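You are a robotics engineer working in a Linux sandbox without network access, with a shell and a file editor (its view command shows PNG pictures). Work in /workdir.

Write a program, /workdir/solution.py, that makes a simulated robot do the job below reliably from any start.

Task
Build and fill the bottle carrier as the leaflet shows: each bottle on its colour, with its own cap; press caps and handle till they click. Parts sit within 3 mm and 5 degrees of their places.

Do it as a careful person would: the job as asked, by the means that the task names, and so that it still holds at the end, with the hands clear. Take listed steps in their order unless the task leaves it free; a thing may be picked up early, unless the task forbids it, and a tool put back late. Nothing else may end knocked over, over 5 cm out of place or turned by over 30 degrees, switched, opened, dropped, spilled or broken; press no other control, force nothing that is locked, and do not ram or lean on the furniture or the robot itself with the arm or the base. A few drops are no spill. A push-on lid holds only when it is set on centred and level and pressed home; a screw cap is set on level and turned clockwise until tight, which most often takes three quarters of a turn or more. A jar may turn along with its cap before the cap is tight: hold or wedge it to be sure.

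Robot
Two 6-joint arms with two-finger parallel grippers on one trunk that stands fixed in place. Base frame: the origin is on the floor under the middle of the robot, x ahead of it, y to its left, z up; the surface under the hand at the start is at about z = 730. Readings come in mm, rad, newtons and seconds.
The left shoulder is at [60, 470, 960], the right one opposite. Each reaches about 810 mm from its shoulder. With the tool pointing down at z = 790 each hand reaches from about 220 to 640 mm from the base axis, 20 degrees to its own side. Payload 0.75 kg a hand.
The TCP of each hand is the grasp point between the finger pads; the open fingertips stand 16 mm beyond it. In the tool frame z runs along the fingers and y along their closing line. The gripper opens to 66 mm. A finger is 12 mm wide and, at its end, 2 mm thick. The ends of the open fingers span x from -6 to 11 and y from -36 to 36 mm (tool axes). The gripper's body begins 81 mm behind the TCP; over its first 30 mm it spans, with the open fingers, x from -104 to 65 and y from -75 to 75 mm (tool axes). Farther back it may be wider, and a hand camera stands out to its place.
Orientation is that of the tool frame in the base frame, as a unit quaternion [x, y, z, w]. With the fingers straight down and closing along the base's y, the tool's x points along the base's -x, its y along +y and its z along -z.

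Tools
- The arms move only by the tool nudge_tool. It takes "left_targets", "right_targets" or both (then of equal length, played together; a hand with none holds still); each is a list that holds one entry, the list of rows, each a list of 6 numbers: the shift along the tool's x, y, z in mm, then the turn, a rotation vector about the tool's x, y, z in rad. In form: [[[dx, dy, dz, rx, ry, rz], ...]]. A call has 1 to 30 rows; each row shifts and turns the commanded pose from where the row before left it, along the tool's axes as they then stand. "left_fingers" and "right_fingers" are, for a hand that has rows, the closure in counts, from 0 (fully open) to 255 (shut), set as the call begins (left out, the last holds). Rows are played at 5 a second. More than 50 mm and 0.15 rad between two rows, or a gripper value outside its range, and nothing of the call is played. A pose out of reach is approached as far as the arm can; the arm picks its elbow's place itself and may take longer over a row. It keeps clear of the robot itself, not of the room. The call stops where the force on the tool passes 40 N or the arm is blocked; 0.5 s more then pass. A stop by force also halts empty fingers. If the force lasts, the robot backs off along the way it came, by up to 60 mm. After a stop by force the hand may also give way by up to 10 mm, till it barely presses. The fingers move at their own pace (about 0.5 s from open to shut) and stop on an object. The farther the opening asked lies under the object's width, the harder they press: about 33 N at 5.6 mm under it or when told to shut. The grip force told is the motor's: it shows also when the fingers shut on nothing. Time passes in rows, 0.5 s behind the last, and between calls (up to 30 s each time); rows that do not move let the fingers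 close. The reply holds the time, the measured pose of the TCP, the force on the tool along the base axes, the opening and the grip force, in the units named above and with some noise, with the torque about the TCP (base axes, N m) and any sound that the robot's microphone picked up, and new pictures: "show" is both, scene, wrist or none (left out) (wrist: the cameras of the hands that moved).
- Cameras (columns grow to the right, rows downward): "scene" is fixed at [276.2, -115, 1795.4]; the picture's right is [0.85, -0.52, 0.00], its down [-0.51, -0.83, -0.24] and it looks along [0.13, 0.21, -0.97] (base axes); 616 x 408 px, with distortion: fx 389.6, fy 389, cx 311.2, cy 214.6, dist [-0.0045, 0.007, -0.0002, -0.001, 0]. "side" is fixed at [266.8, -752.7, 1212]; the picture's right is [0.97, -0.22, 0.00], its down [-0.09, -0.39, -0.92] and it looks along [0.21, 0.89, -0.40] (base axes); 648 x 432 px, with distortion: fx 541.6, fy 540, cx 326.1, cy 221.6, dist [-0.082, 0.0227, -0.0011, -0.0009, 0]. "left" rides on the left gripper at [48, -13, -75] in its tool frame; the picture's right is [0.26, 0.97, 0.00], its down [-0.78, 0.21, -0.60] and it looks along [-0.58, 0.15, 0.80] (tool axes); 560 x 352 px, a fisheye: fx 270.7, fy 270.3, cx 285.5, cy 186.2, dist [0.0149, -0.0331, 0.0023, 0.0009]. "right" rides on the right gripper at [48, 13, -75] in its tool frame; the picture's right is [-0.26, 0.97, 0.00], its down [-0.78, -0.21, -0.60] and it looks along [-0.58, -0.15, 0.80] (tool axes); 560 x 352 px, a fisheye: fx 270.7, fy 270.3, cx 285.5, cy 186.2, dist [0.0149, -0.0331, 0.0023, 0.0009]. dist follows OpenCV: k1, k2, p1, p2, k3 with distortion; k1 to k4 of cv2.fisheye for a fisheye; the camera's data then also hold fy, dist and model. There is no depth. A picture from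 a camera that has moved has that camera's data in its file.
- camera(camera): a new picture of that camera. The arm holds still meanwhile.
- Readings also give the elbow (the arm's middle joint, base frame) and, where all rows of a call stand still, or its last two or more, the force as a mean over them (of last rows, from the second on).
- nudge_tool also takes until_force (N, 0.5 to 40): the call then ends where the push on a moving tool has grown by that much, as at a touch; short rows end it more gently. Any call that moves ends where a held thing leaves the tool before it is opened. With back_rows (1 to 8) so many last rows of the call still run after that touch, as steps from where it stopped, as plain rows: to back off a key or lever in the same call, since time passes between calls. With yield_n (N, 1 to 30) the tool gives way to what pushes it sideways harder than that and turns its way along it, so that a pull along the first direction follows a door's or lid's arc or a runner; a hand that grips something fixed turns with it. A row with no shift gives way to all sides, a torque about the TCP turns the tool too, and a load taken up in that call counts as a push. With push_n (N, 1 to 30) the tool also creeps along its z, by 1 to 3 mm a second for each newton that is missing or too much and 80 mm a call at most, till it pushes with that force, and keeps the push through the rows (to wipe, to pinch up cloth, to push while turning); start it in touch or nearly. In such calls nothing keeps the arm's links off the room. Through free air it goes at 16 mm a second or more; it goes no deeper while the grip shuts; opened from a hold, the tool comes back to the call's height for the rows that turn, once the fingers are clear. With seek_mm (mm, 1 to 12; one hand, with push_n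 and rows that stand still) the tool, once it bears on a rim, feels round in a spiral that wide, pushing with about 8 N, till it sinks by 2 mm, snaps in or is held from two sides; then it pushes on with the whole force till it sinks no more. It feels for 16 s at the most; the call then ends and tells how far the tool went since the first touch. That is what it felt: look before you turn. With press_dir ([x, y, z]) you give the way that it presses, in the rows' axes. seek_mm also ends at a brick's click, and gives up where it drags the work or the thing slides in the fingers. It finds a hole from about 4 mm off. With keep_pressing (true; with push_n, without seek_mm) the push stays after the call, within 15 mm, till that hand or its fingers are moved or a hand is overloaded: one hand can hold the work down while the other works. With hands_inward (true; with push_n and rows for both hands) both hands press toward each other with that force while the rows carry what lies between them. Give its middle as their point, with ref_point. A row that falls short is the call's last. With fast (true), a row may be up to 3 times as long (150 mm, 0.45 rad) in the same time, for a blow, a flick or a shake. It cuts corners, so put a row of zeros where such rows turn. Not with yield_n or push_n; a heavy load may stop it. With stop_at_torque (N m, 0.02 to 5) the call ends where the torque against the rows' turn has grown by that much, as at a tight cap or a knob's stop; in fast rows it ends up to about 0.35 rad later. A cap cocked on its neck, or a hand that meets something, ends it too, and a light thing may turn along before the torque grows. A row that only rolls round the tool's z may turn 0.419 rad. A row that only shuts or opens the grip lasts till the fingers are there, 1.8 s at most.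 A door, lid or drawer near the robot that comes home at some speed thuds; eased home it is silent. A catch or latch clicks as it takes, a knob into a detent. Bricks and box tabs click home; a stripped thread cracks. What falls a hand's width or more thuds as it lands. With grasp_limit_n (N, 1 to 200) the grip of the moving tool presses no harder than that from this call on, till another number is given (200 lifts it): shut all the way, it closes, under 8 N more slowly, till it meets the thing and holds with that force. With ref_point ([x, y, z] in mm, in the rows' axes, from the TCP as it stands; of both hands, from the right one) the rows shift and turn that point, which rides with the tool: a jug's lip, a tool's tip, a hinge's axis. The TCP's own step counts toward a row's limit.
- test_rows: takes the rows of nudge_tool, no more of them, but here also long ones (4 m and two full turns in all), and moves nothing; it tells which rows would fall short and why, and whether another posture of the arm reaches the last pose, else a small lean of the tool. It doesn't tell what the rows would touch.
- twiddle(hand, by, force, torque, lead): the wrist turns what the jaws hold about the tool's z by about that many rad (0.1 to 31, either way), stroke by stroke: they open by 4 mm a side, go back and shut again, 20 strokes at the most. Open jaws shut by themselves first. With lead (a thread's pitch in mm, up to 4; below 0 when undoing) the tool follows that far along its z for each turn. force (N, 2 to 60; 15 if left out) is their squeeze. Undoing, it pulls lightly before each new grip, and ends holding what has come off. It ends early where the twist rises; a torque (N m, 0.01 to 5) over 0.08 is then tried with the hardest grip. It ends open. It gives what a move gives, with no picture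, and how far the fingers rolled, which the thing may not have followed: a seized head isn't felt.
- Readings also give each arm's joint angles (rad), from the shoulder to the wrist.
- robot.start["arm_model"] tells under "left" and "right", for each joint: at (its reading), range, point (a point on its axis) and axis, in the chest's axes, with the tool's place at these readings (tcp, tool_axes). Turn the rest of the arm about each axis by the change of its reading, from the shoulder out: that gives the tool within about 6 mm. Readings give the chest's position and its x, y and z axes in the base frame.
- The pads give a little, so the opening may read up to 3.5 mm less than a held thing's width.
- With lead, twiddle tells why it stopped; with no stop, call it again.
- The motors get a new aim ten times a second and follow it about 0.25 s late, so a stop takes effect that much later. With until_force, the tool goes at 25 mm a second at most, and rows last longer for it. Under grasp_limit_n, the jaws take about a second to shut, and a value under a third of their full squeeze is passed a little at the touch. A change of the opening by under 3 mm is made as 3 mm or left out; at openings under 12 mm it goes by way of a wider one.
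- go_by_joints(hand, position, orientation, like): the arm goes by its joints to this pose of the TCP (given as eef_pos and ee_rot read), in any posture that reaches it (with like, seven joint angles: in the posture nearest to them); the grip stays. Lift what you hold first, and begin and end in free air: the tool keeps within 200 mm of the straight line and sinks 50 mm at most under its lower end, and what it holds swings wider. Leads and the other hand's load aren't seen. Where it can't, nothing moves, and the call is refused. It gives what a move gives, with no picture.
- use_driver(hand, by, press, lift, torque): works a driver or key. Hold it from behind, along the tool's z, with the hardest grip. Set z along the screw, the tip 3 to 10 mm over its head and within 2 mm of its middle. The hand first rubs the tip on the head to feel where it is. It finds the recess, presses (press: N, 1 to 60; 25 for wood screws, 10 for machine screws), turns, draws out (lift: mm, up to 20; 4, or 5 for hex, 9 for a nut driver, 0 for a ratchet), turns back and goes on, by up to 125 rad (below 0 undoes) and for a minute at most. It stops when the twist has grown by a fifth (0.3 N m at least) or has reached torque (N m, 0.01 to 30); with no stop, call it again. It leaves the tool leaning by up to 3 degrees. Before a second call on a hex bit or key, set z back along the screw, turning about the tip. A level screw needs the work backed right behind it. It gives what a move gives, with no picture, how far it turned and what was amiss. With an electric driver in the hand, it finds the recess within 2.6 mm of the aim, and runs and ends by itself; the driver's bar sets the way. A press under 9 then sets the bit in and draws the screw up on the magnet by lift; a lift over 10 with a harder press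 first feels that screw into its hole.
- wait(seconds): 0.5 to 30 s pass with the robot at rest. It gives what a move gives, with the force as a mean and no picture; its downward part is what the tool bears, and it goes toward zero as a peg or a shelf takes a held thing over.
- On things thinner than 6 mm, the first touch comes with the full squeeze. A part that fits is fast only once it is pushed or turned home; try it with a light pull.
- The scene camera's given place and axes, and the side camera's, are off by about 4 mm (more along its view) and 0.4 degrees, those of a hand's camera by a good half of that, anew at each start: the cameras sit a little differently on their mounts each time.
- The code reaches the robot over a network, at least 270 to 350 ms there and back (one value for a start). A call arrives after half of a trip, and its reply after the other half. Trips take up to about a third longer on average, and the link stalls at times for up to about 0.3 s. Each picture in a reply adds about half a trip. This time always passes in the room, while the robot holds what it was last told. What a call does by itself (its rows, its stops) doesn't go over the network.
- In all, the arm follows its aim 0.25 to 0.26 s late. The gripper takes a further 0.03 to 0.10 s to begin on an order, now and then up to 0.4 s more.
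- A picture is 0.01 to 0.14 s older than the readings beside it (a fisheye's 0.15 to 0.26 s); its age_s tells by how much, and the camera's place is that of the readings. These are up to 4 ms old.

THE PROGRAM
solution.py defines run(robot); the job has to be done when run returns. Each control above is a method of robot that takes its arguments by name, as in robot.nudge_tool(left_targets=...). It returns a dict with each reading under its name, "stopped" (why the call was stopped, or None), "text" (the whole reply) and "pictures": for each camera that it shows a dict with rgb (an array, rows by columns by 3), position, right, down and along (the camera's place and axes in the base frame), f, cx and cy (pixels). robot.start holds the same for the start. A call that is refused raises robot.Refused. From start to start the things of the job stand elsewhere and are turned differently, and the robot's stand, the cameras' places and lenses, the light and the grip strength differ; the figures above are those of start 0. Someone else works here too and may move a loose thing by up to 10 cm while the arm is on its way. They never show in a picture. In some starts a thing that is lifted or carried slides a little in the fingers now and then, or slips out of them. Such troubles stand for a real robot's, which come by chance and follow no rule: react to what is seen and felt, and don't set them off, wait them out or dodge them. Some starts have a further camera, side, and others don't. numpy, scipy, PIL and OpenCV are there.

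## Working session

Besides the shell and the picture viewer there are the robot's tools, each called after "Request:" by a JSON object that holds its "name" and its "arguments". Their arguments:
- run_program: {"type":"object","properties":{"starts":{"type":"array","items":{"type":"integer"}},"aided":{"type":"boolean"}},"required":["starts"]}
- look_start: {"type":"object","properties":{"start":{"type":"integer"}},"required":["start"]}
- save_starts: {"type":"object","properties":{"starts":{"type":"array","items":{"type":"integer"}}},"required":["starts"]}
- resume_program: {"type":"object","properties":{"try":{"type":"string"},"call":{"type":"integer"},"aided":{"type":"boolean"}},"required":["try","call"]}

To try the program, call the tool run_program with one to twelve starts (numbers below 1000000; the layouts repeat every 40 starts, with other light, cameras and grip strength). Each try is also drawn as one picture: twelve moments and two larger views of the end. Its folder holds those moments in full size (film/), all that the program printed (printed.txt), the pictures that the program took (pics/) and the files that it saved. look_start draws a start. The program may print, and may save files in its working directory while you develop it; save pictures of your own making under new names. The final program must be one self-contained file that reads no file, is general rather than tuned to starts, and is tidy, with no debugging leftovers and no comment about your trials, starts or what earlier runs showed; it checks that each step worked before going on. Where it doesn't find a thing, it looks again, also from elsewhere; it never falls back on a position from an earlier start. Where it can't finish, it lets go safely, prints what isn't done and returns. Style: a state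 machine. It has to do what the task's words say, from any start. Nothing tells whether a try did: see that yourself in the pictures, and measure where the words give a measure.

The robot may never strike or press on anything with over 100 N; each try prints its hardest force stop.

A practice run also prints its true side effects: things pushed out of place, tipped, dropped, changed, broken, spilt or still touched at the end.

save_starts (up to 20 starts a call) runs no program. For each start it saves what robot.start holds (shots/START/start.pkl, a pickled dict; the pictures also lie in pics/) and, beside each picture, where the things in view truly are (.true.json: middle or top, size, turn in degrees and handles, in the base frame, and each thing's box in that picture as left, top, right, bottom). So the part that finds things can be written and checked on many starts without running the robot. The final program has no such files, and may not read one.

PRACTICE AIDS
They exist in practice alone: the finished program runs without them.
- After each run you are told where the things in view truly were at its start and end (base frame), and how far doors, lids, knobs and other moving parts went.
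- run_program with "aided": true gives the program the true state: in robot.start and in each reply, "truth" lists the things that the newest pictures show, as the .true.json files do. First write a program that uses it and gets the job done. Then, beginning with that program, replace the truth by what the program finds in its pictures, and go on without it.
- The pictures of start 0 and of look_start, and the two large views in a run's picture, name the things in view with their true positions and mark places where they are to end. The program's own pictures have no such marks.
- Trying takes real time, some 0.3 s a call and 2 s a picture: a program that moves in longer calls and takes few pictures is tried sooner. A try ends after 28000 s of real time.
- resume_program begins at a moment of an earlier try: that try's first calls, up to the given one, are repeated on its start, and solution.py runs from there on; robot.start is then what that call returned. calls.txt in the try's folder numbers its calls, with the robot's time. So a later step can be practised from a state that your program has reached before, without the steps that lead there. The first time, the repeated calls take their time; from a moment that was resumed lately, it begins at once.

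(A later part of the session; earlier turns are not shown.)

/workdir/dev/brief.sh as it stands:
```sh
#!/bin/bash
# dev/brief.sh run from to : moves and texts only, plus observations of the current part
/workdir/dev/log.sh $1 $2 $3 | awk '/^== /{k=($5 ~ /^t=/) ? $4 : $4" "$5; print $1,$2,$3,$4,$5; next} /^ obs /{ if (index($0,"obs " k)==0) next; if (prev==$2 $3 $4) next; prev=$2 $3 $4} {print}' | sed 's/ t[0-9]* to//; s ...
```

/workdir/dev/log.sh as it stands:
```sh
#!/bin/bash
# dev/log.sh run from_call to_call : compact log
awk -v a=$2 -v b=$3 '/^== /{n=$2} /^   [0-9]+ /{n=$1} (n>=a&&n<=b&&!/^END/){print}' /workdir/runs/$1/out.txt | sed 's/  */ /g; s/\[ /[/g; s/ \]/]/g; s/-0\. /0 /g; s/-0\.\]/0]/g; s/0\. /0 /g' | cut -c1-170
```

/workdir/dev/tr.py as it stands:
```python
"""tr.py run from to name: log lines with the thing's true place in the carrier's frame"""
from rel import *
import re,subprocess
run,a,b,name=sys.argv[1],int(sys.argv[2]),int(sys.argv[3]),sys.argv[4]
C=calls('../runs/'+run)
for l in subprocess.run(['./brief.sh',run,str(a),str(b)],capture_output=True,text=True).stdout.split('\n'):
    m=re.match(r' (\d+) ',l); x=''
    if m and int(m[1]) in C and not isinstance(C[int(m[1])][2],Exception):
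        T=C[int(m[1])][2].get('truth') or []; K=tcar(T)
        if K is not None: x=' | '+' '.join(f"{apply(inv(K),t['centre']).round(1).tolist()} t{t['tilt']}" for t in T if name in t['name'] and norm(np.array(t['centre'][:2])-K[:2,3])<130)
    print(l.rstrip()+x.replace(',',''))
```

```bash
cd /workdir && awk '/^== 579 /,/^== 602 /' runs/028_start21/out.txt | cut -c1-200 | head -90; grep "END" runs/028_start21/out.txt
```

```text
== 579 check blue cap t=1055 real=1202 cpu=94
CHECK blue cap True True [ 0. -0.  0.  0.  0.  0.] [-1.6  0.8  0. ]
== 579 choose blue cap t=1055 real=1202 cpu=94
== 579 grasp purple cap t=1055 real=1203 cpu=94
   581 l fingers 54 w 51.7 F 0.2
   582 l t1066 to [327. 190. 825.] err [0.9 0.  0.3] 0.4d F [ 0. -1.  2.] 
      obs purple cap 0583l q=0.79 [ 1.1  0.1  0.1 -0.   0.  -0. ]
      obs purple cap 0583l q=0.79 [ 1.1  0.1  0.1 -0.   0.  -0. ]
      obs purple cap 0583l q=0.82 [ 1.1  0.1  0.1 -0.   0.   0. ]
   584 l t1069 to [328. 190. 772.] err [ 0.8  0.7 -0.3] 0.3d F [ 0. -1.  1.] 
      obs purple cap 0585l q=0.49 [-0.1  0.2  0.  -0.  -0.   0. ]
      obs purple cap 0585l q=0.51 [-0.1  0.3  0.  -0.  -0.  -0. ]
      obs purple cap 0585l q=0.49 [-0.1  0.3  0.  -0.  -0.  -0. ]
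grasp: the purple cap has moved
== 585 recover purple cap t=1069 real=1213 cpu=95
   586 l fingers 8 w 63.8 F 0.1
   587 l t1073 to [328. 192. 839.] err [ 1.5 -1.1 -0.3] 0.4d F [ 0.  0. -3.] 
== 587 locate purple cap t=1073 real=1215 cpu=95
   588 r t1078 to [ 300. -330. 1000.] err [-1.   0.1  0.5] 0.1d F [4. 1. 1.] 
   589 l t1083 to [303. 228. 991.] err [-0.5  2.7  1.3] 0.2d F [ 0. -0. -2.] 
   590 l fingers 0 w 63.8 F 0.0
      obs purple cap 0591l q=1.00 [-0.2 -0.2 -0.  -0.   0.  -0. ]
      obs purple cap 0591l q=1.00 [-0. -0. -0. -0.  0. -0.]
== 591 choose purple cap t=1084 real=1225 cpu=95
== 591 grasp purple cap t=1084 real=1225 cpu=96
   593 l fingers 54 w 51.7 F 0.0
   594 l t1092 to [328. 190. 825.] err [0.7 0.3 0.6] 0.2d F [1. 0. 3.] 
      obs purple cap 0595l q=0.77 [ 0.2  0.1  0.1 -0.   0.  -0. ]
      obs purple cap 0595l q=0.74 [ 0.3  0.2  0.1 -0.   0.  -0. ]
      obs purple cap 0595l q=0.79 [ 0.3  0.1  0.1 -0.   0.  -0. ]
   596 l t1095 to [328. 190. 772.] err [0.5 0.5 0.2] 0.3d F [ 1. -0.  2.] 
      obs purple cap 0597l q=0.48 [-0.3  0.1  0.  -0.  -0.   0. ]
      obs purple cap 0597l q=0.48 [-0.3  0.1  0.  -0.  -0.   0. ]
      obs purple cap 0597l q=0.48 [-0.3  0.1  0.  -0.  -0.   0. ]
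grasp: the purple cap has moved
== 597 recover purple cap t=1095 real=1234 cpu=96
   598 l fingers 8 w 63.8 F 0.1
   599 l t1100 to [327. 192. 841.] err [ 1.  -0.3 -0.1] 0.3d F [-0.  1. -3.] 
== 599 locate purple cap t=1100 real=1236 cpu=96
   600 l t1104 to [303. 228. 991.] err [-0.5 -0.3  1. ] 0.4d F [ 1. -1. -2.] 
   601 l fingers 0 w 63.8 F 0.1
      obs purple cap 0602l q=1.00 [-0.2 -0.2 -0.  -0.   0.  -0. ]
      obs purple cap 0602l q=1.00 [-0.  -0.1 -0.  -0.   0.   0. ]
== 602 choose purple cap t=1106 real=1241 cpu=96
END left hand [300.  329.2 998.9 150.  179.9]
END forearm [ 300.3  329.5 1198.6  149.7  103.2]
END right hand [ 298.  -331.4 1001.8 -149.9  179.4]
END forearm [ 296.  -331.8 1201.5 -148.6  102.3]
END room [0. 0. 0. 0. 0.]
END carrier [317.3  27.7 730.  -88.3   0. ]
END blue tray [ 570.2 -296.5  730.1  -98.1    0. ]
END white tray [578.2 278.6 730.   -6.2   0. ]
END long divider [317.1  28.1 737.  -88.3   0.2]
END short divider [ 316.    60.4  736.9 -178.2    0.3]
END short divider [ 317.8   -4.6  737.  -178.2    0. ]
END name plate [242.3  25.3 741.5 -87.2   0.6]
END red bottle [349.3  90.9 737.2 -28.4   0. ]
END orange bottle [350.1  29.6 737.2 -27.9   0. ]
END yellow bottle [352.3 -35.2 737.3 -28.3   0. ]
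END green bottle [283.3  91.3 737.2 -28.8   0. ]
END blue bottle [285.   28.4 737.2 -43.6   0. ]
END purple bottle [285.6 -37.4 737.3 -42.7   0. ]
END red cap [349.6  90.9 833.7  16.6   0. ]
END orange cap [350.2  29.6 833.7 -27.9   0. ]
END yellow cap [352.3 -35.2 833.9 -43.3   0. ]
END green cap [283.3  91.4 833.7 -43.8   0. ]
END blue cap [285.   28.4 833.8 -58.6   0. ]
END purple cap [326.4 188.  729.7  -0.    0.1]
END handle [ 624.3 -304.4  736.4  -98.3    1.6]
END left [ 0.   0.2 -0.5 -1.8 -2.9 -1.9] [-2.1  2.   1.5]
END right [-0.8  0.   0.2  0.5  0.3  2.3] [ 0.8 -0.8  0.1]
```

```bash
cd /workdir && cat dev/mont.py; python dev/mont.py /tmp/m.jpg 2 1 runs/028_start16/ov/{0470l,0471r,0473l,0474r,0495l,0496r}.jpg; python dev/mont.py /tmp/m2.jpg 2 1 runs/028_start21/ov/{0583l,0585l}.jpg
```

```text
import sys, cv2, numpy as np
def mont(files, cols, out, scale=1.0, labels=None):
    ims=[cv2.imread(f) if isinstance(f,str) else f for f in files]
    h=max(i.shape[0] for i in ims); w=max(i.shape[1] for i in ims)
    rows=(len(ims)+cols-1)//cols
    M=np.zeros((rows*h,cols*w,3),np.uint8)
    for k,i in enumerate(ims):
        i=i.copy()
        if labels: cv2.putText(i,str(labels[k]),(4,16),0,0.55,(0,255,255),2)
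        M[k//cols*h:k//cols*h+i.shape[0],k%cols*w:k%cols*w+i.shape[1]]=i
    if scale!=1: M=cv2.resize(M,None,fx=scale,fy=scale,interpolation=cv2.INTER_CUBIC if scale>1 else cv2.INTER_AREA)
    cv2.imwrite(out,M)
if __name__=='__main__':
    out=sys.argv[1]; cols=int(sys.argv[2]); sc=float(sys.argv[3]); fs=sys.argv[4:]
    mont(fs,cols,out,sc,[f.split('/')[-1][:-4] if 'shots' not in f else f.split('/')[1] for f in fs])
```

View /tmp/m.jpg

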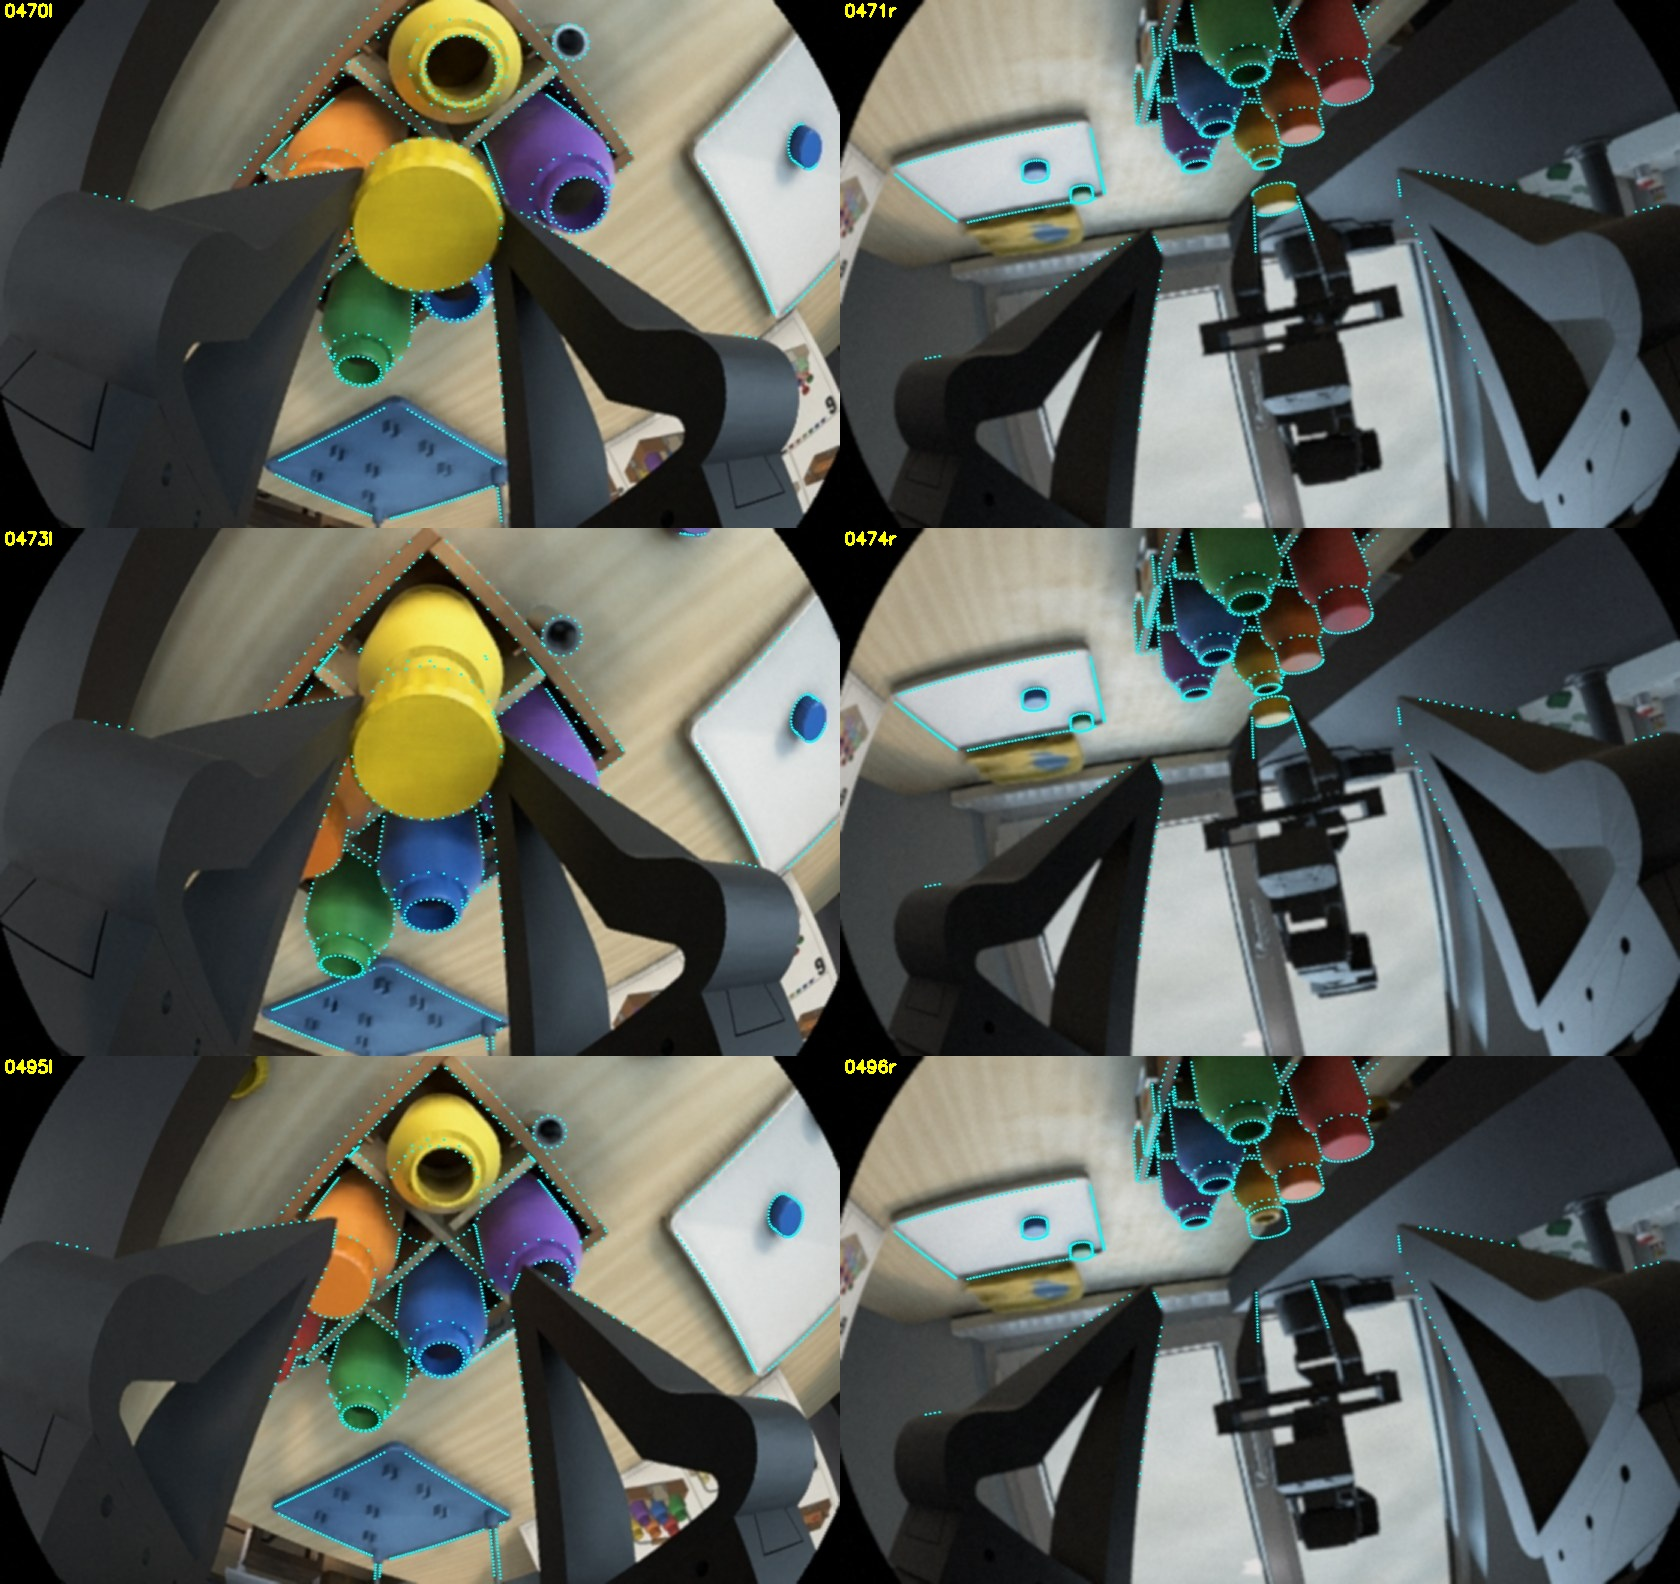

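View /tmp/m2.jpg

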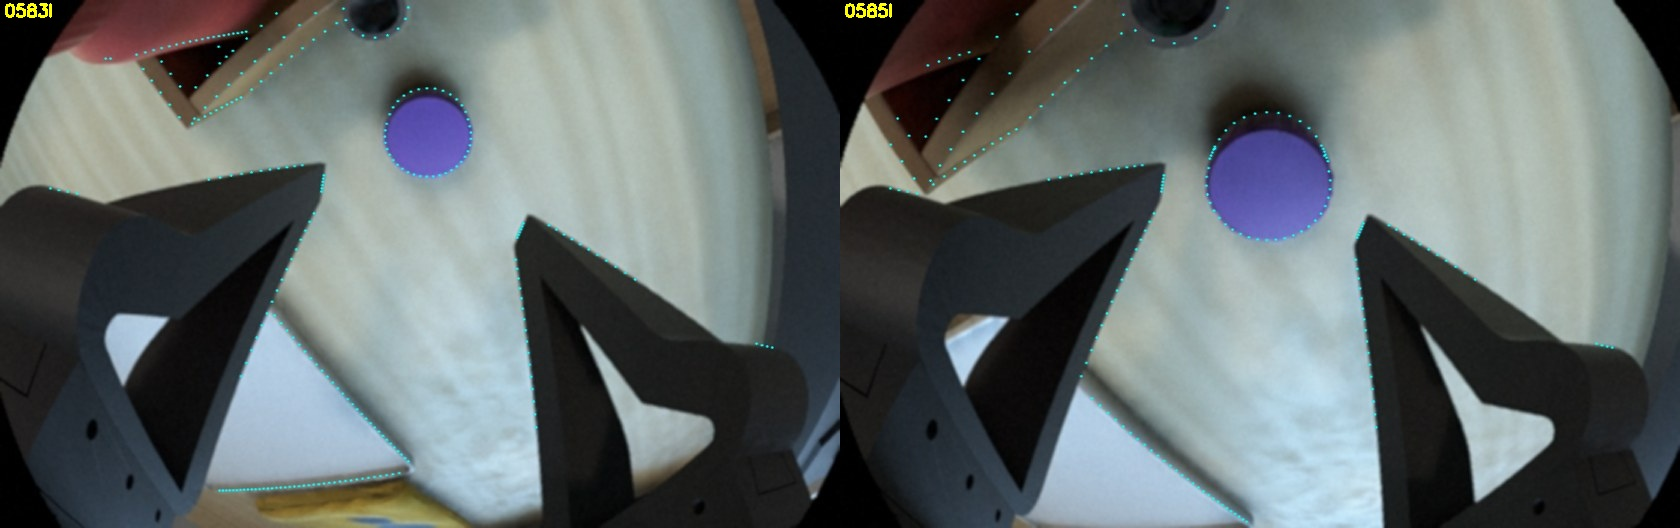

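```bash
cd /workdir && grep -l "left the tool" runs/*/out.txt | while read f; do echo $f; grep -n -B8 -m1 "left the tool" $f | grep -v obs | cut -c1-170 | tail -5; done; ls runs | wc -l; ls runs | tail -50 | tr '\n' ' '
```

```text
runs/008_start0/out.txt
190-   73 r t123 to [ 582.  -242.   786.8] err [ 0.3 -0.4 -0.1] 0.1d F [-6.  -1.   2.9]  
191-   74 r fingers 254 w 3.7 F 33.2
192-   75 r t126 to [ 582.5 -241.6  817. ] err [ -2.7  -0.1 -10.8] 1.1d F [ 4.5  0.5 -2.4]  
193-== 75 carry long divider t=126 real=124 cpu=16
194:   TXT 76 ['stopped in row 4 (right hand): the held thing left the tool; the commanded pose is now the measured one']
runs/027_start2/out.txt
938-   426 l t875 to [244. 309. 750.] err [-0.8  0.6 -0.2] 0.5d F [ 0. -0.  2.] 
939-   427 l fingers 254 w 33.6 F 33.5
940-   428 l t879 to [244. 310. 790.] err [ 4.5 -0.8  1.7] 0.7d F [-1.  0. -4.] 
941-== 428 carry orange cap t=879 real=924 cpu=87
942:   TXT 429 ['heard: thud', 'stopped in row 7 (left hand): the held thing left the tool; the commanded pose is now the measured one']
56
007_start0 008_start0 009_start0 010_start1 010_start2 010_start3 011_start1 011_start2 011_start5 011_start8 012_start1 012_start2 012_start5 013_start8 014_start8 015_start8 016_start8 017_start8 018_start8 019_start8 020_start8 021_start8 022_start8 023_start8 024_start8 025_start8 026_start1 026_start2 026_start3 026_start4 027_start0 027_start10 027_start2 027_start3 027_start5 027_start6 027_start7 027_start9 028_start11 028_start12 028_start13 028_start14 028_start15 028_start16 028_start17 028_start18 028_start19 028_start20 028_start21 028_start22 
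```

```bash
cd /workdir && dev/brief.sh 028_start13 245 265 170; dev/brief.sh 028_start18 123 225 150
```

```text
 245 l [279 -37 846] err [-2.3 -3.3 5.1] 1.0d F [-2 1 5] [4 -1.9 30.1]
 obs short divider 0246l q=0.93 [0 0 0 0 0 0]
 obs long divider 0246l q=1.00 [0 0 0 0 0 0]
 obs short divider 0247r q=0.95 [0 0 0 0 0 0]
 obs green bottle 0247r q=0.89 [-0.1 0 0 0 0 0]
 obs yellow bottle 0247r q=0.87 [0 0 0 0 0 0]
 obs red cap 0247r q=1.00 [0 0 0 0 0 0]
 obs carrier 0246l+0247r q=0.90 [0.1 0 0 0 0 0]
 obs purple bottle 0246l+0247r q=0.77 [-0.4 -0.1 -0.3 -0.1 0.4 0]
== 247 insert purple bottle
 248 l [279 -37 828] err [-5 -3.3 1.6] 0.8d F [-2 1 5] [3.2 -5.1 8.6]
 249 l [279 -37 828] err [-5.1 -0.5 -1.7] 1.8d F [-2 -1 2] [-0.4 -4.1 5.3]
 250 l [279 -37 828] err [-4.2 -0.4 -3.1] 1.9d F [-3 0 3] [-0.8 -2.4 3.9]
 251 l [279 -37 828] err [-3.1 0.1 -3.6] 2.3d F [-4 1 2] [-1.4 -0.8 3.4]
 252 l [279 -37 828] err [-2.4 -1.5 -3.5] 2.3d F [-3 2 2] [0.9 0.1 3.5]
 253 l [279 -37 824] err [-1.7 -2.7 -0.8] 2.4d F [-3 -1 2] [2.4 0.9 2.2]
 254 l [279 -37 821] err [-1.7 -3 0.2] 2.5d F [-3 1 7] [2.7 0.9 0.2]
== 254 centre purple bottle
 255 l [279 -37 821] err [-1.9 -2.7 0.2] 2.5d F [-2 -1 8] [2.3 0.6 0.2]
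 256 l [279 -37 821] err [-3.6 0 0.1] 2.5d F [-4 1 5] [-1.4 -1.2 0.1]
 257 l [279 -37 821] err [-3.2 -1 0] 2.3d F [-4 0 7] [-0.2 -0.9 0]
== 257 release purple bottle
 258 l fingers 15 w 62.4 F 0.0
 259 l [279 -36 878] err [-4.4 8.8 -41.4] 4.6d F [5 -13 -11] 
release: the left arm did not get where it was sent
== 260 recover purple bottle
 261 l fingers 0 w 65.9 F 0.1
 262 l [276 -31 915] err [1.6 0.4 -0.6] 0.1d F [1 -1 -3] 
 263 r [356 -26 963] err [0.6 -1.8 -4.2] 0.7d F [0 -1 -4] 
== 263 locate purple bottle
 264 l [186 6 974] err [1 0.7 -2] 0.2d F [0 -1 2] 
 obs purple bottle 0265l q=0.89 [1.3 -1.6 0 0 0 0]
== 265 choose purple bottle
== 265 grasp purple bottle
== 123 check short divider
CHECK short divider True False [-0.5 -0.1 -0.3 0.4 0 0] 
== 123 choose short divider
== 123 grasp short divider
 125 r fingers 146 w 27.8 F 0.0
 126 r [474 -114 866] err [2.5 1.4 4.6] 0.8d F [6 6 -2] 
 obs short divider 0127r q=0.97 [-0.2 -0.4 0 0 0 0]
 128 r [474 -114 813] err [0.6 -1.6 -0.4] 0.3d F [0 0 2] 
 obs short divider 0129r q=0.91 [0 -0.1 0 0 0 0]
 130 r [474 -113 791] err [0.1 -3 -2.3] 0.6d F [0 -1 2] 
 131 r [474 -113 791] err [-1.5 -0.2 -3] 0.5d F [-2 -2 2] 
 132 r [474 -113 791] err [-0.1 -0.5 -3.4] 0.2d F [-2 -2 1] 
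 133 r fingers 254 w 3.7 F 33.2
 134 r [474 -114 828] err [1.3 -2.4 -1.4] 0.6d F [2 2 -2] 
== 134 carry short divider
 135 r [334 -2 871] err [1.1 -0.2 -2.4] 0.3d F [0 0 1] [3.1 -0.4 77.6]
 obs short divider 0137l q=0.59 REJ 
 obs short divider 0138r q=0.93 [0.1 -0.3 0 -0.3 -0.1 0]
 obs short divider 0137l+0138r q=0.95 [0.7 0 -0.3 -0.1 -0.4 0.1]
 139 r [334 -2 851] err [1 -0.9 1.2] 0.3d F [1 1 1] [3 -1.2 60.7]
 obs short divider 0140l q=0.58 REJ 
 obs short divider 0141r q=0.94 [0.1 -0.3 0 -0.2 -0.1 0]
 obs short divider 0140l+0141r q=0.94 [-0.1 0 0.2 0 0 0]
== 141 insert short divider
 142 r [334 -2 846] err [-0.5 -0.8 0.1] 0.4d F [0 -1 0] [1.3 -0.5 54.7]
 143 r [334 -2 846] err [-0.5 -1 -0.6] 0.4d F [0 -2 1] [1.3 -0.7 54]
 144 r [334 -2 846] err [-0.9 -1.4 -2.5] 0.6d F [-3 -4 1] [0.9 -1.2 52.1]
 145 r [334 -2 846] err [0.8 -0.9 -2.3] 0.5d F [-2 -4 0] [2.9 -0.7 52.1]
 146 r [334 -2 846] err [-0.6 -0.1 -3.8] 0.7d F [-3 -5 1] [1.2 0.2 50.8]
 147 r [334 -2 834] err [1.5 3.5 5.3] 1.2d F [0 0 7] [4.2 4 47.6]
 148 r [334 -2 834] err [3.7 0.4 0.1] 1.3d F [0 -4 6] 4 [6.1 1.1 42.4]
 149 r [330 -3 834] err [4.4 1.3 -0.6] 0.9d F [4 6 -2] [2.8 1.6 41.7]
 150 r [334 -2 828] err [3.3 1.7 1.9] 1.2d F [-2 -6 1] [2.4 2.1 39]
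 151 r [338 -2 820] err [4.2 0.3 0] 0.8d F [-3 -7 1] [3.1 0.5 30.2]
 152 r [338 -2 813] err [4.7 1.2 2.3] 0.5d F [-1 -3 3] [3.9 1.2 25.7]
 153 r [338 -2 813] err [4.7 1.5 -1.8] 0.7d F [0 -2 1] 4 [4 1.6 21.6]
 154 r [338 -2 801] err [4.3 1.6 8.6] 1.0d F [-3 -4 17] [4.2 2 19.9]
 155 r [338 -2 801] err [4.2 1.8 8.3] 1.3d F [-3 -6 18] 4 [4.2 2.3 19.5]
 156 r [338 -2 801] err [4.1 1.6 7.6] 1.2d F [-4 -7 19] 8 [4 2 18.8]
 157 r [338 -2 808] err [3.9 1.3 -0.1] 1.1d F [-1 -2 2] [3.8 1.7 18.7]
== 157 release short divider
 158 r fingers 189 w 16.6 F 0.0
 159 r [341 -2 867] err [-0.2 -1.1 0.2] 0.3d F [1 0 -3] 
 obs short divider 0160l q=0.33 REJ 
 obs short divider 0161r q=0.83 [0 -0.4 0.1 0 0 0]
 obs short divider 0160l+0161r q=0.51 [1.4 0.3 -2.4 0.8 -0.7 0.2]
== 161 check short divider
CHECK short divider False False [2.7 0.1 8.9 0.3 -0.6 0.1] 
== 161 press short divider
 162 r fingers 254 w 0.0 F 25.4
 163 r [318 1 848] err [-1.3 -0.1 2.7] 0.5d F [0 1 -2] 
 164 r [318 1 830] err [-0.3 -1.2 2.1] 0.5d F [0 1 1] 
 165 r [318 1 830] err [-0.7 -1.7 -2.7] 0.5d F [-1 -2 0] 
 166 r [318 1 830] err [0 -0.9 -5.3] 0.5d F [1 0 1] 
 167 r [318 1 822] err [0.7 1.2 -1.3] 0.8d F [0 0 2] 
 168 r [318 1 820] err [-0.1 -0.9 -6.5] 0.4d F [0 0 6] 4
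 169 r [318 1 812] err [0 -0.3 1] 0.6d F [-1 -2 18] 8
 170 r [318 1 812] err [0 -0.3 1.1] 0.7d F [-5 -7 19] 12
 171 r [318 1 812] err [0.1 -0.4 1.1] 0.7d F [-1 -4 25] 16
 172 r [318 1 813] err [0 -0.3 0] 0.7d F [-2 -3 9] 
 173 r [317 0 868] err [1.1 -1.1 -0.4] 0.4d F [-1 1 -3] 
 obs short divider 0174l q=0.56 REJ 
 obs short divider 0174l+0175r q=0.71 [2 1.2 -1.2 -0.4 -0.6 -0.3]
== 175 check short divider
CHECK short divider False False [1 -1.1 7.5 0.8 -0.1 -0.1] 
== 175 press short divider
 176 r [317 0 847] err [-0.2 -0.7 0.6] 0.5d F [-1 1 2] 
 177 r [317 0 829] err [-0.4 -0.1 -0.3] 0.3d F [1 1 1] 
 178 r [317 0 821] err [-0.3 -0.1 -0.3] 0.3d F [0 1 2] 
 179 r [317 0 819] err [-1.4 -2.2 -5.1] 0.3d F [0 0 2] 4
 180 r [317 0 813] err [-1.6 -1.7 -0.1] 0.2d F [-1 -2 14] 8
 181 r [317 0 812] err [-1.6 -1.6 1] 0.3d F [-2 -4 19] 12
 182 r [317 0 812] err [-1.5 -1.6 0.9] 0.2d F [-2 -3 24] 16
 183 r [317 0 813] err [-1.5 -1.6 0.1] 0.4d F [-3 -5 8] 
 184 r [315 -2 868] err [-0.8 -1.6 -0.2] 0.2d F [0 0 -3] 
 obs short divider 0185l q=0.57 REJ 
 obs short divider 0185l+0186r q=0.80 [0.8 0.4 -0.4 0 -0.3 0]
== 186 check short divider
CHECK short divider False False [0.3 -1.6 7.1 0.8 0.2 -0.1] 
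== 186 choose short divider
== 186 grasp short divider
 188 r fingers 189 w 17.0 F 0.0
 189 r [288 -5 874] err [1.4 -0.5 -1.1] 0.3d F [1 4 -1] 
 obs short divider 0190r q=0.94 [0 0 0 0 0 0]
 191 r [291 -2 821] err [-0.5 -0.6 -0.1] 0.2d F [1 1 1] 
 obs short divider 0192r q=0.95 [-0.1 0 0 0 0 0]
 193 r [290 -2 799] err [0.2 -0.4 -0.9] 0.2d F [0 0 3] 
 194 r fingers 254 w 3.7 F 33.1
 195 r [290 -3 838] err [-1.5 0.7 -1.2] 0.2d F [1 2 -2] [-5.5 1.6 45.5]
== 195 carry short divider
 196 r [289 -4 868] err [0.8 0.6 -0.1] 0.4d F [2 6 -2] [2.8 0.5 79.8]
 obs short divider 0198l q=0.58 REJ 
 obs short divider 0199r q=0.97 [0 0.1 0 0 0 0]
 obs short divider 0198l+0199r q=0.93 [-4.5 1.1 -6.9 0 0.2 0]
 200 r [284 -3 854] err [1.2 -0.8 -0.7] 0.3d F [1 2 2] [3.2 -1 58.8]
 obs short divider 0201l q=0.56 REJ 
 obs short divider 0202r q=0.95 [0 0.1 0 0 0 0]
 obs short divider 0201l+0202r q=0.96 [-0.2 0.1 -0.3 0 0 -0.1]
== 202 insert short divider
 203 r [284 -3 849] err [0.3 -0.7 -0.4] 0.1d F [1 2 2] [2.3 -0.8 54.1]
 204 r [284 -3 849] err [-1.3 -0.8 -2.4] 0.5d F [0 -1 1] [0.4 -0.9 51.9]
 205 r [284 -3 849] err [-0.1 -1 -2.5] 0.3d F [0 -2 1] [1.7 -1.1 51.9]
 206 r [284 -3 849] err [1.1 0.6 -2.2] 0.5d F [1 1 2] [3.4 0.7 52.5]
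 207 r [284 -3 849] err [-2.5 -0.8 -3.4] 0.5d F [0 1 0] [-0.9 -0.9 50.8]
 208 r [284 -3 849] err [0.5 -0.5 -2.8] 0.5d F [-2 -1 0] [2.8 -0.6 51.9]
 209 r [284 -3 837] err [2.2 1.1 -0.6] 0.7d F [-1 -2 2] [4.7 1 42.2]
 210 r [280 -3 837] err [5.8 1 -0.4] 0.9d F [2 5 -2] [4.3 1.1 42.4]
 211 r [284 -3 834] err [5.4 1.2 0.3] 0.8d F [-1 -6 1] [4.3 1.2 38.1]
 212 r [288 -2 829] err [1.5 1.3 1.6] 0.7d F [-4 -8 5] [0.6 1.3 32.4]
 213 r [288 -2 822] err [2.9 3 2.6] 0.9d F [-3 -5 6] [2.6 3.2 26.3]
 214 r [288 -2 822] err [3.2 3.5 1.8] 1.0d F [-3 -6 9] 4 [2.8 3.8 25.5]
 215 r [289 -2 810] err [2.2 4.2 13.1] 1.6d F [-6 -10 23] [2.7 4.7 25]
 216 r [289 -2 810] err [-1.4 4.2 9.5] 1.4d F [-6 -8 22] 4 [-1.1 4.9 21.4]
 217 r [289 -2 810] err [-2 3.9 8.6] 1.2d F [-7 -10 24] 8 [-1.7 4.5 20.4]
 218 r [289 -2 818] err [-2.7 2.9 -0.6] 1.0d F [-3 -4 6] [-2.6 3.5 19.7]
== 218 release short divider
 219 r fingers 189 w 16.6 F 0.0
 220 r [291 -3 874] err [0.2 0.7 -0.5] 0.3d F [1 1 -3] 
 obs short divider 0221l q=0.26 REJ 
 obs short divider 0222r q=0.96 [0 -0.5 0 0.1 0 -0.1]
 obs short divider 0221l+0222r q=0.20 REJ 
== 222 check short divider
CHECK short divider False False [11.7 1.1 31.3 0.4 -11.3 0.5] 
== 222 choose short divider
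== 222 grasp short divider
 224 r [300 -330 1000] err [1.2 1.7 1.5] 0.3d F [3 2 0] 
```

```bash
cd /workdir && dev/brief.sh 028_start13 232 246 170; ls runs/028_start13/ runs/028_start13/film; python dev/mont.py /tmp/m.jpg 2 1 runs/028_start13/ov/{0243l,0244r,0246l,0247r}.jpg
```

```text
== 232 check green bottle
CHECK green bottle True False [0.2 -0.4 0 0 0 0] 
== 232 choose green bottle
== 232 grasp purple bottle
 234 l [605 297 895] err [0.3 2 -1.3] 0.2d F [-5 2 0] 
 obs purple bottle 0235l q=0.83 [0.3 0.2 0 0 0 0]
 236 l [612 297 842] err [-0.5 0.5 -0.2] 0.4d F [0 0 1] 
 obs purple bottle 0237l q=0.79 [-0.1 0 0 0 0 0]
 238 l [614 297 820] err [-0.5 0.6 -0.9] 0.3d F [0 0 1] 
 239 l fingers 254 w 48.4 F 33.1
 240 l [614 298 929] err [-0.2 0.6 -1.8] 0.2d F [1 -1 -3] 
== 240 carry purple bottle
 241 l [280 -36 895] err [1.2 0.1 1] 0.3d F [0 -1 1] [-0.1 1.4 76]
 obs purple bottle 0243l+0244r q=0.86 [0.6 0.9 -0.5 0.1 -0.3 0]
 245 l [279 -37 846] err [-2.3 -3.3 5.1] 1.0d F [-2 1 5] [4 -1.9 30.1]
 obs purple bottle 0246l+0247r q=0.77 [-0.4 -0.1 -0.3 -0.1 0.4 0]
runs/028_start13/:
calls.txt
ck
film
film.png
log.pkl
out.txt
ov
pics
printed.txt
solution.py

runs/028_start13/film:
00_0s.png
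01_46s.png
02_102s.png
03_146s.png
04_218s.png
05_309s.png
06_479s.png
07_673s.png
08_835s.png
09_977s.png
10_1204s.png
11_1373s.png
```

View /tmp/m.jpg

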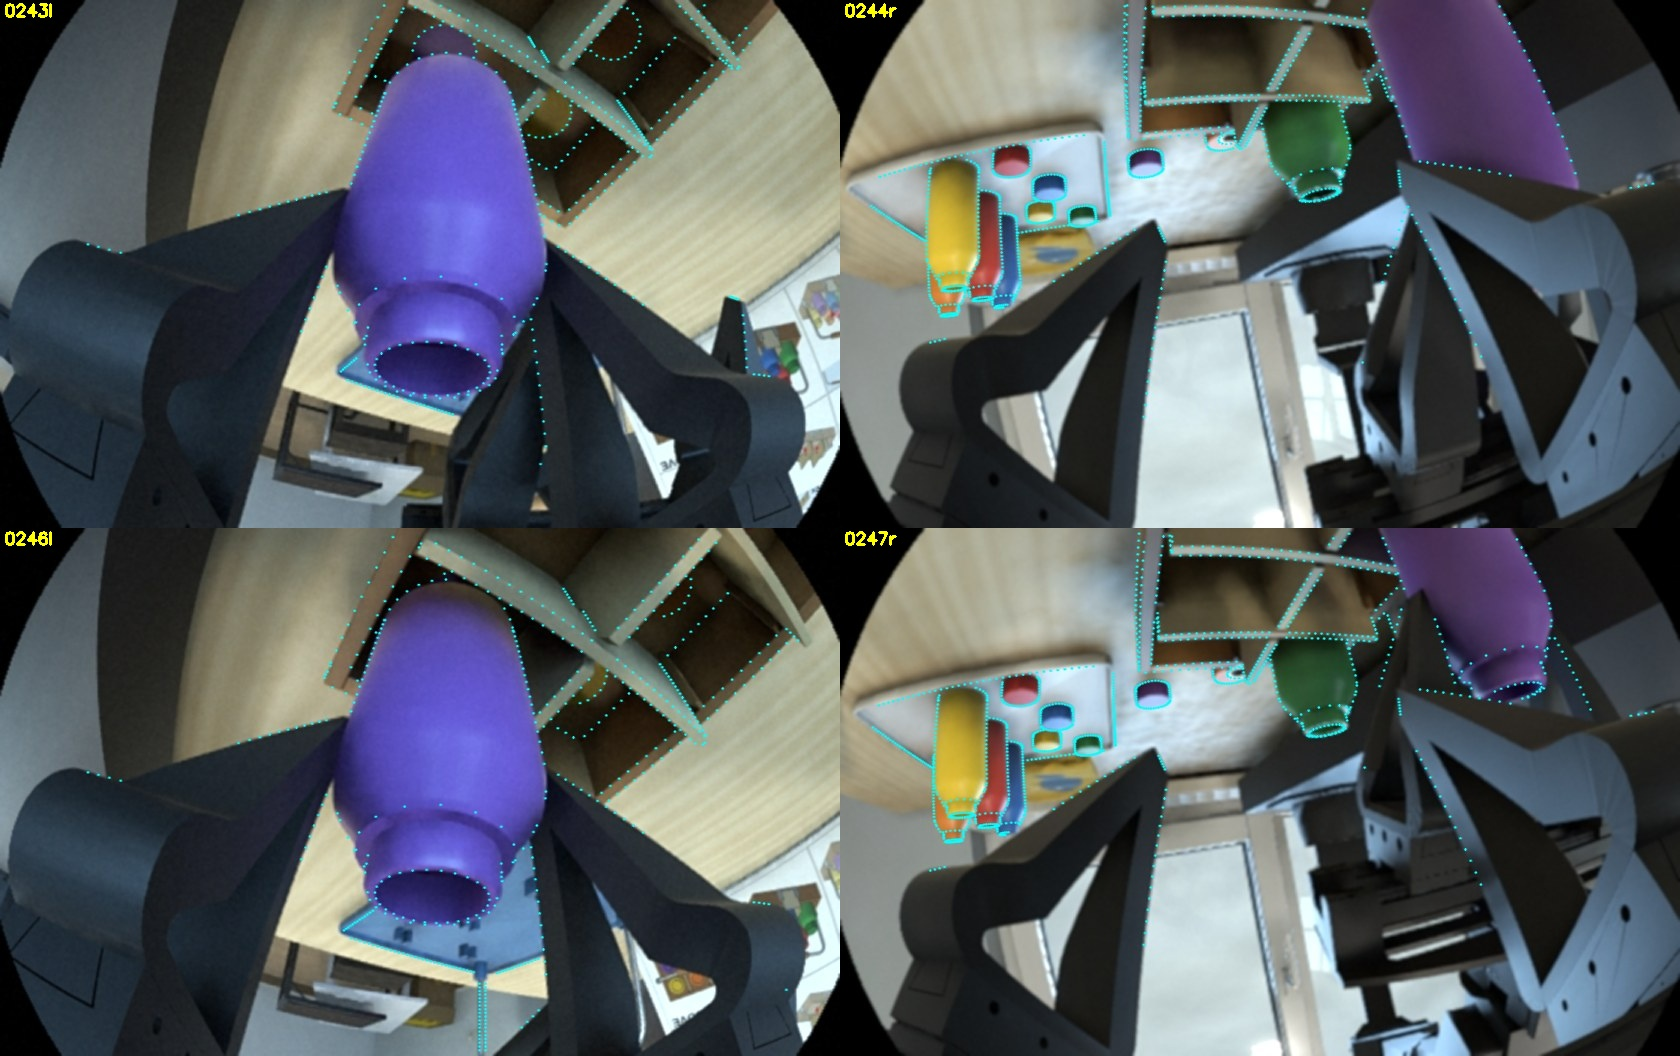

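```bash
cd /workdir && dev/brief.sh 028_start18 222 262 150;  cd dev; python tr.py 028_start18 135 225 "short divider" | tail -70 | cut -c1-170; cd ..; python dev/mont.py /tmp/m.jpg 2 1 runs/028_start18/ov/{0140l,0141r,0160l,0161r,0221l,0222r}.jpg
```

```text
== 222 check short divider
CHECK short divider False False [11.7 1.1 31.3 0.4 -11.3 0.5] 
== 222 choose short divider
== 222 grasp short divider
 224 r [300 -330 1000] err [1.2 1.7 1.5] 0.3d F [3 2 0] 
 226 l fingers 189 w 16.6 F 0.1
 228 l [333 2 902] err [-0.4 1.8 1.7] 0.3d F [-3 7 -1] 
 obs short divider 0229l q=0.89 [0 -0.1 0 0 0 0]
 230 l [339 3 849] err [-0.2 0.9 -0.7] 0.6d F [1 -1 3] 
 obs short divider 0231l q=0.85 [0 0 0 0 0 0]
 232 l [341 3 827] err [0.5 1.1 0.9] 0.3d F [0 -1 2] 
 233 l fingers 254 w 4.1 F 33.5
 234 l [341 4 867] err [0.4 0.1 0.9] 0.4d F [1 -2 -2] [12.1 1.4 72.4]
== 234 carry short divider
 235 l [336 3 875] err [0.9 -0.8 2.7] 0.4d F [1 -1 -2] [3 -1.1 82.6]
 236 r [353 -141 905] err [0.1 0.3 -0.5] 0.2d F [-3 -2 1] 
 237 r fingers 0 w 65.9 F 0.2
 obs short divider 0239l q=0.84 [0 0 0 0 0 0]
 obs short divider 0240r q=0.58 REJ 
 obs short divider 0239l+0240r q=0.94 [0.9 -0.5 1.4 0.3 -0.4 0.5]
 241 l [336 2 853] err [-0.4 1.5 -1.5] 0.4d F [0 -2 1] [1.3 1.4 58.1]
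 obs short divider 0242l q=0.88 [0 0 0 0 0 0]
 obs short divider 0242l+0243r q=0.88 [0.2 -0.1 -0.4 0 0 0]
== 243 insert short divider
 244 l [336 2 849] err [-0.6 2 -2.2] 0.6d F [-3 4 0] [1.3 2.4 52.4]
 245 l [336 2 849] err [0 0.5 -2] 0.2d F [-3 6 -1] [2 0.3 52.5]
 246 l [336 2 837] err [0.1 -1.3 -1.6] 0.5d F [0 -1 2] [2.2 -1.6 40.9]
 247 l [332 1 837] err [2.3 -1.2 -0.5] 0.5d F [4 -7 -1] [0.4 -1.6 41.9]
 248 l [336 2 831] err [1.4 -0.3 -2.7] 0.6d F [-3 7 0] [-0.3 -0.8 34.9]
 249 l [340 2 822] err [0.7 -0.5 -2.3] 0.4d F [-3 7 0] [-0.8 -0.9 28.2]
 250 l [340 2 815] err [0.7 -0.6 -2.2] 0.3d F [-3 5 1] [-0.4 -0.9 21.4]
 251 l [341 2 803] err [1.4 -0.6 -1.8] 0.4d F [1 -2 1] [0.7 -0.9 9.7]
 252 l [341 2 792] err [1.5 -0.6 -1.1] 0.4d F [0 0 6] [0.8 -1 -0.5]
== 252 release short divider
 253 l fingers 189 w 16.6 F 0.2
 254 l [342 1 850] err [1 0.1 0.8] 0.5d F [0 0 -4] 
 obs short divider 0255l q=0.88 [-0.1 0 -0.1 0 0 0]
 obs short divider 0256r q=0.59 REJ 
 obs short divider 0255l+0256r q=0.91 [-0.6 -0.2 -0.6 -0.6 -0.1 0]
== 256 check short divider
CHECK short divider True False [0.6 0.1 -0.6 0.6 0.1 0] 
== 256 choose short divider
== 256 grasp name plate
 258 r fingers 146 w 27.8 F 0.2
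 259 r [499 -258 872] err [-0.6 -0.2 -0.7] 0.1d F [-4 -2 -1] 
 obs name plate 0260r q=0.98 [-0.4 -0.1 0 -0.2 0.1 -0.4]
 261 r [500 -258 819] err [-1 -0.5 -0.2] 0.3d F [1 0 2] 
 obs name plate 0262r q=0.90 [0.2 -0.1 0 0 0 -0.1]
 170 r [318 1 812] err [0 -0.3 1.1] 0.7d F [-5 -7 19] 12 | [-30.9 -0.4 37.0] t0 [32.2 0.4 37.0] t1
 171 r [318 1 812] err [0.1 -0.4 1.1] 0.7d F [-1 -4 25] 16 | [-30.9 -0.4 37.0] t0 [32.2 0.4 37.0] t1
 172 r [318 1 813] err [0 -0.3 0] 0.7d F [-2 -3 9] | [-30.9 -0.4 37.0] t0 [32.2 0.4 37.0] t1
 173 r [317 0 868] err [1.1 -1.1 -0.4] 0.4d F [-1 1 -3] | [-30.9 -0.4 37.0] t0 [32.2 0.4 37.0] t0
 obs short divider 0174l q=0.56 REJ
 obs short divider 0174l+0175r q=0.71 [2 1.2 -1.2 -0.4 -0.6 -0.3]
== 175 check short divider
CHECK short divider False False [1 -1.1 7.5 0.8 -0.1 -0.1]
== 175 press short divider
 176 r [317 0 847] err [-0.2 -0.7 0.6] 0.5d F [-1 1 2] | [-30.9 -0.4 37.0] t0 [32.2 0.4 37.0] t0
 177 r [317 0 829] err [-0.4 -0.1 -0.3] 0.3d F [1 1 1] | [-30.9 -0.4 37.0] t0 [32.2 0.4 37.0] t0
 178 r [317 0 821] err [-0.3 -0.1 -0.3] 0.3d F [0 1 2] | [-30.9 -0.4 37.0] t0 [32.2 0.4 37.0] t0
 179 r [317 0 819] err [-1.4 -2.2 -5.1] 0.3d F [0 0 2] 4 | [-30.9 -0.4 37.0] t0 [32.2 0.4 37.0] t0
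 180 r [317 0 813] err [-1.6 -1.7 -0.1] 0.2d F [-1 -2 14] 8 | [-31.9 -0.4 37.0] t1 [32.2 0.4 37.0] t1
 181 r [317 0 812] err [-1.6 -1.6 1] 0.3d F [-2 -4 19] 12 | [-31.9 -0.4 37.0] t1 [32.2 0.4 37.0] t1
 182 r [317 0 812] err [-1.5 -1.6 0.9] 0.2d F [-2 -3 24] 16 | [-31.9 -0.4 37.0] t1 [32.2 0.4 37.0] t1
 183 r [317 0 813] err [-1.5 -1.6 0.1] 0.4d F [-3 -5 8] | [-31.9 -0.4 37.0] t1 [32.2 0.4 37.0] t1
 184 r [315 -2 868] err [-0.8 -1.6 -0.2] 0.2d F [0 0 -3] | [-31.9 -0.4 37.0] t0 [32.2 0.4 37.0] t0
 obs short divider 0185l q=0.57 REJ
 obs short divider 0185l+0186r q=0.80 [0.8 0.4 -0.4 0 -0.3 0]
== 186 check short divider
CHECK short divider False False [0.3 -1.6 7.1 0.8 0.2 -0.1]
== 186 choose short divider
== 186 grasp short divider
 188 r fingers 189 w 17.0 F 0.0 | [-31.9 -0.4 37.0] t0 [32.2 0.4 37.0] t0
 189 r [288 -5 874] err [1.4 -0.5 -1.1] 0.3d F [1 4 -1] | [-31.9 -0.4 37.0] t0 [32.2 0.4 37.0] t0
 obs short divider 0190r q=0.94 [0 0 0 0 0 0]
 191 r [291 -2 821] err [-0.5 -0.6 -0.1] 0.2d F [1 1 1] | [-31.9 -0.4 37.0] t0 [32.2 0.4 37.0] t0
 obs short divider 0192r q=0.95 [-0.1 0 0 0 0 0]
 193 r [290 -2 799] err [0.2 -0.4 -0.9] 0.2d F [0 0 3] | [-31.9 -0.4 37.0] t0 [32.2 0.4 37.0] t0
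 194 r fingers 254 w 3.7 F 33.1 | [-31.9 -0.4 37.0] t1 [32.2 0.4 37.0] t0
 195 r [290 -3 838] err [-1.5 0.7 -1.2] 0.2d F [1 2 -2] [-5.5 1.6 45.5] | [-31.9 -0.4 37.0] t0 [31.2 -0.6 76.0] t0
== 195 carry short divider
 196 r [289 -4 868] err [0.8 0.6 -0.1] 0.4d F [2 6 -2] [2.8 0.5 79.8] | [-31.9 -0.4 37.0] t0 [32.3 3.4 111.0] t8
 obs short divider 0198l q=0.58 REJ
 obs short divider 0199r q=0.97 [0 0.1 0 0 0 0]
 obs short divider 0198l+0199r q=0.93 [-4.5 1.1 -6.9 0 0.2 0]
 200 r [284 -3 854] err [1.2 -0.8 -0.7] 0.3d F [1 2 2] [3.2 -1 58.8] | [-31.9 -0.4 37.0] t0 [33.2 -0.7 96.0] t8
 obs short divider 0201l q=0.56 REJ
 obs short divider 0202r q=0.95 [0 0.1 0 0 0 0]
 obs short divider 0201l+0202r q=0.96 [-0.2 0.1 -0.3 0 0 -0.1]
== 202 insert short divider
 203 r [284 -3 849] err [0.3 -0.7 -0.4] 0.1d F [1 2 2] [2.3 -0.8 54.1] | [-31.9 -0.4 37.0] t0 [32.1 -1.6 91.0] t7
 204 r [284 -3 849] err [-1.3 -0.8 -2.4] 0.5d F [0 -1 1] [0.4 -0.9 51.9] | [-31.9 -0.4 37.0] t0 [33.0 -3.7 89.0] t7
 205 r [284 -3 849] err [-0.1 -1 -2.5] 0.3d F [0 -2 1] [1.7 -1.1 51.9] | [-31.9 -0.4 37.0] t0 [33.1 -2.7 89.0] t7
 206 r [284 -3 849] err [1.1 0.6 -2.2] 0.5d F [1 1 2] [3.4 0.7 52.5] | [-31.9 -0.4 37.0] t1 [31.2 -0.6 90.0] t8
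 207 r [284 -3 849] err [-2.5 -0.8 -3.4] 0.5d F [0 1 0] [-0.9 -0.9 50.8] | [-31.9 -0.4 37.0] t1 [33.0 -4.7 88.0] t7
 208 r [284 -3 849] err [0.5 -0.5 -2.8] 0.5d F [-2 -1 0] [2.8 -0.6 51.9] | [-31.9 -0.4 37.0] t1 [32.1 -1.6 89.0] t8
 209 r [284 -3 837] err [2.2 1.1 -0.6] 0.7d F [-1 -2 2] [4.7 1 42.2] | [-31.9 -0.4 37.0] t1 [31.2 0.4 79.0] t8
 210 r [280 -3 837] err [5.8 1 -0.4] 0.9d F [2 5 -2] [4.3 1.1 42.4] | [-31.9 -0.4 37.0] t1 [31.2 -0.6 80.0] t8
 211 r [284 -3 834] err [5.4 1.2 0.3] 0.8d F [-1 -6 1] [4.3 1.2 38.1] | [-31.9 -0.4 37.0] t1 [31.3 2.4 76.0] t4
 212 r [288 -2 829] err [1.5 1.3 1.6] 0.7d F [-4 -8 5] [0.6 1.3 32.4] | [-31.9 -0.4 37.0] t1 [31.2 1.4 73.0] t7
 213 r [288 -2 822] err [2.9 3 2.6] 0.9d F [-3 -5 6] [2.6 3.2 26.3] | [-32.9 -0.4 37.0] t1 [30.3 4.4 69.0] t11
 214 r [288 -2 822] err [3.2 3.5 1.8] 1.0d F [-3 -6 9] 4 [2.8 3.8 25.5] | [-31.9 -1.4 37.0] t1 [31.3 3.4 69.0] t11
 215 r [289 -2 810] err [2.2 4.2 13.1] 1.6d F [-6 -10 23] [2.7 4.7 25] | [-31.9 -1.4 37.0] t1 [31.3 3.4 69.0] t12
 216 r [289 -2 810] err [-1.4 4.2 9.5] 1.4d F [-6 -8 22] 4 [-1.1 4.9 21.4] | [-31.9 -1.4 37.0] t1 [31.2 0.4 69.0] t18
 217 r [289 -2 810] err [-2 3.9 8.6] 1.2d F [-7 -10 24] 8 [-1.7 4.5 20.4] | [-31.9 -0.4 37.0] t1 [31.2 0.4 69.0] t19
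 218 r [289 -2 818] err [-2.7 2.9 -0.6] 1.0d F [-3 -4 6] [-2.6 3.5 19.7] | [-31.9 -0.4 37.0] t1 [31.2 -0.6 70.0] t21
== 218 release short divider
 219 r fingers 189 w 16.6 F 0.0 | [-31.9 -0.4 37.0] t1 [31.4 5.4 69.0] t11
 220 r [291 -3 874] err [0.2 0.7 -0.5] 0.3d F [1 1 -3] | [-31.9 -0.4 37.0] t1 [31.4 5.4 69.0] t11
 obs short divider 0221l q=0.26 REJ
 obs short divider 0222r q=0.96 [0 -0.5 0 0.1 0 -0.1]
 obs short divider 0221l+0222r q=0.20 REJ
== 222 check short divider
CHECK short divider False False [11.7 1.1 31.3 0.4 -11.3 0.5]
== 222 choose short divider
== 222 grasp short divider
 224 r [300 -330 1000] err [1.2 1.7 1.5] 0.3d F [3 2 0] | [-31.9 -0.4 37.0] t1 [31.4 5.4 69.0] t11
```

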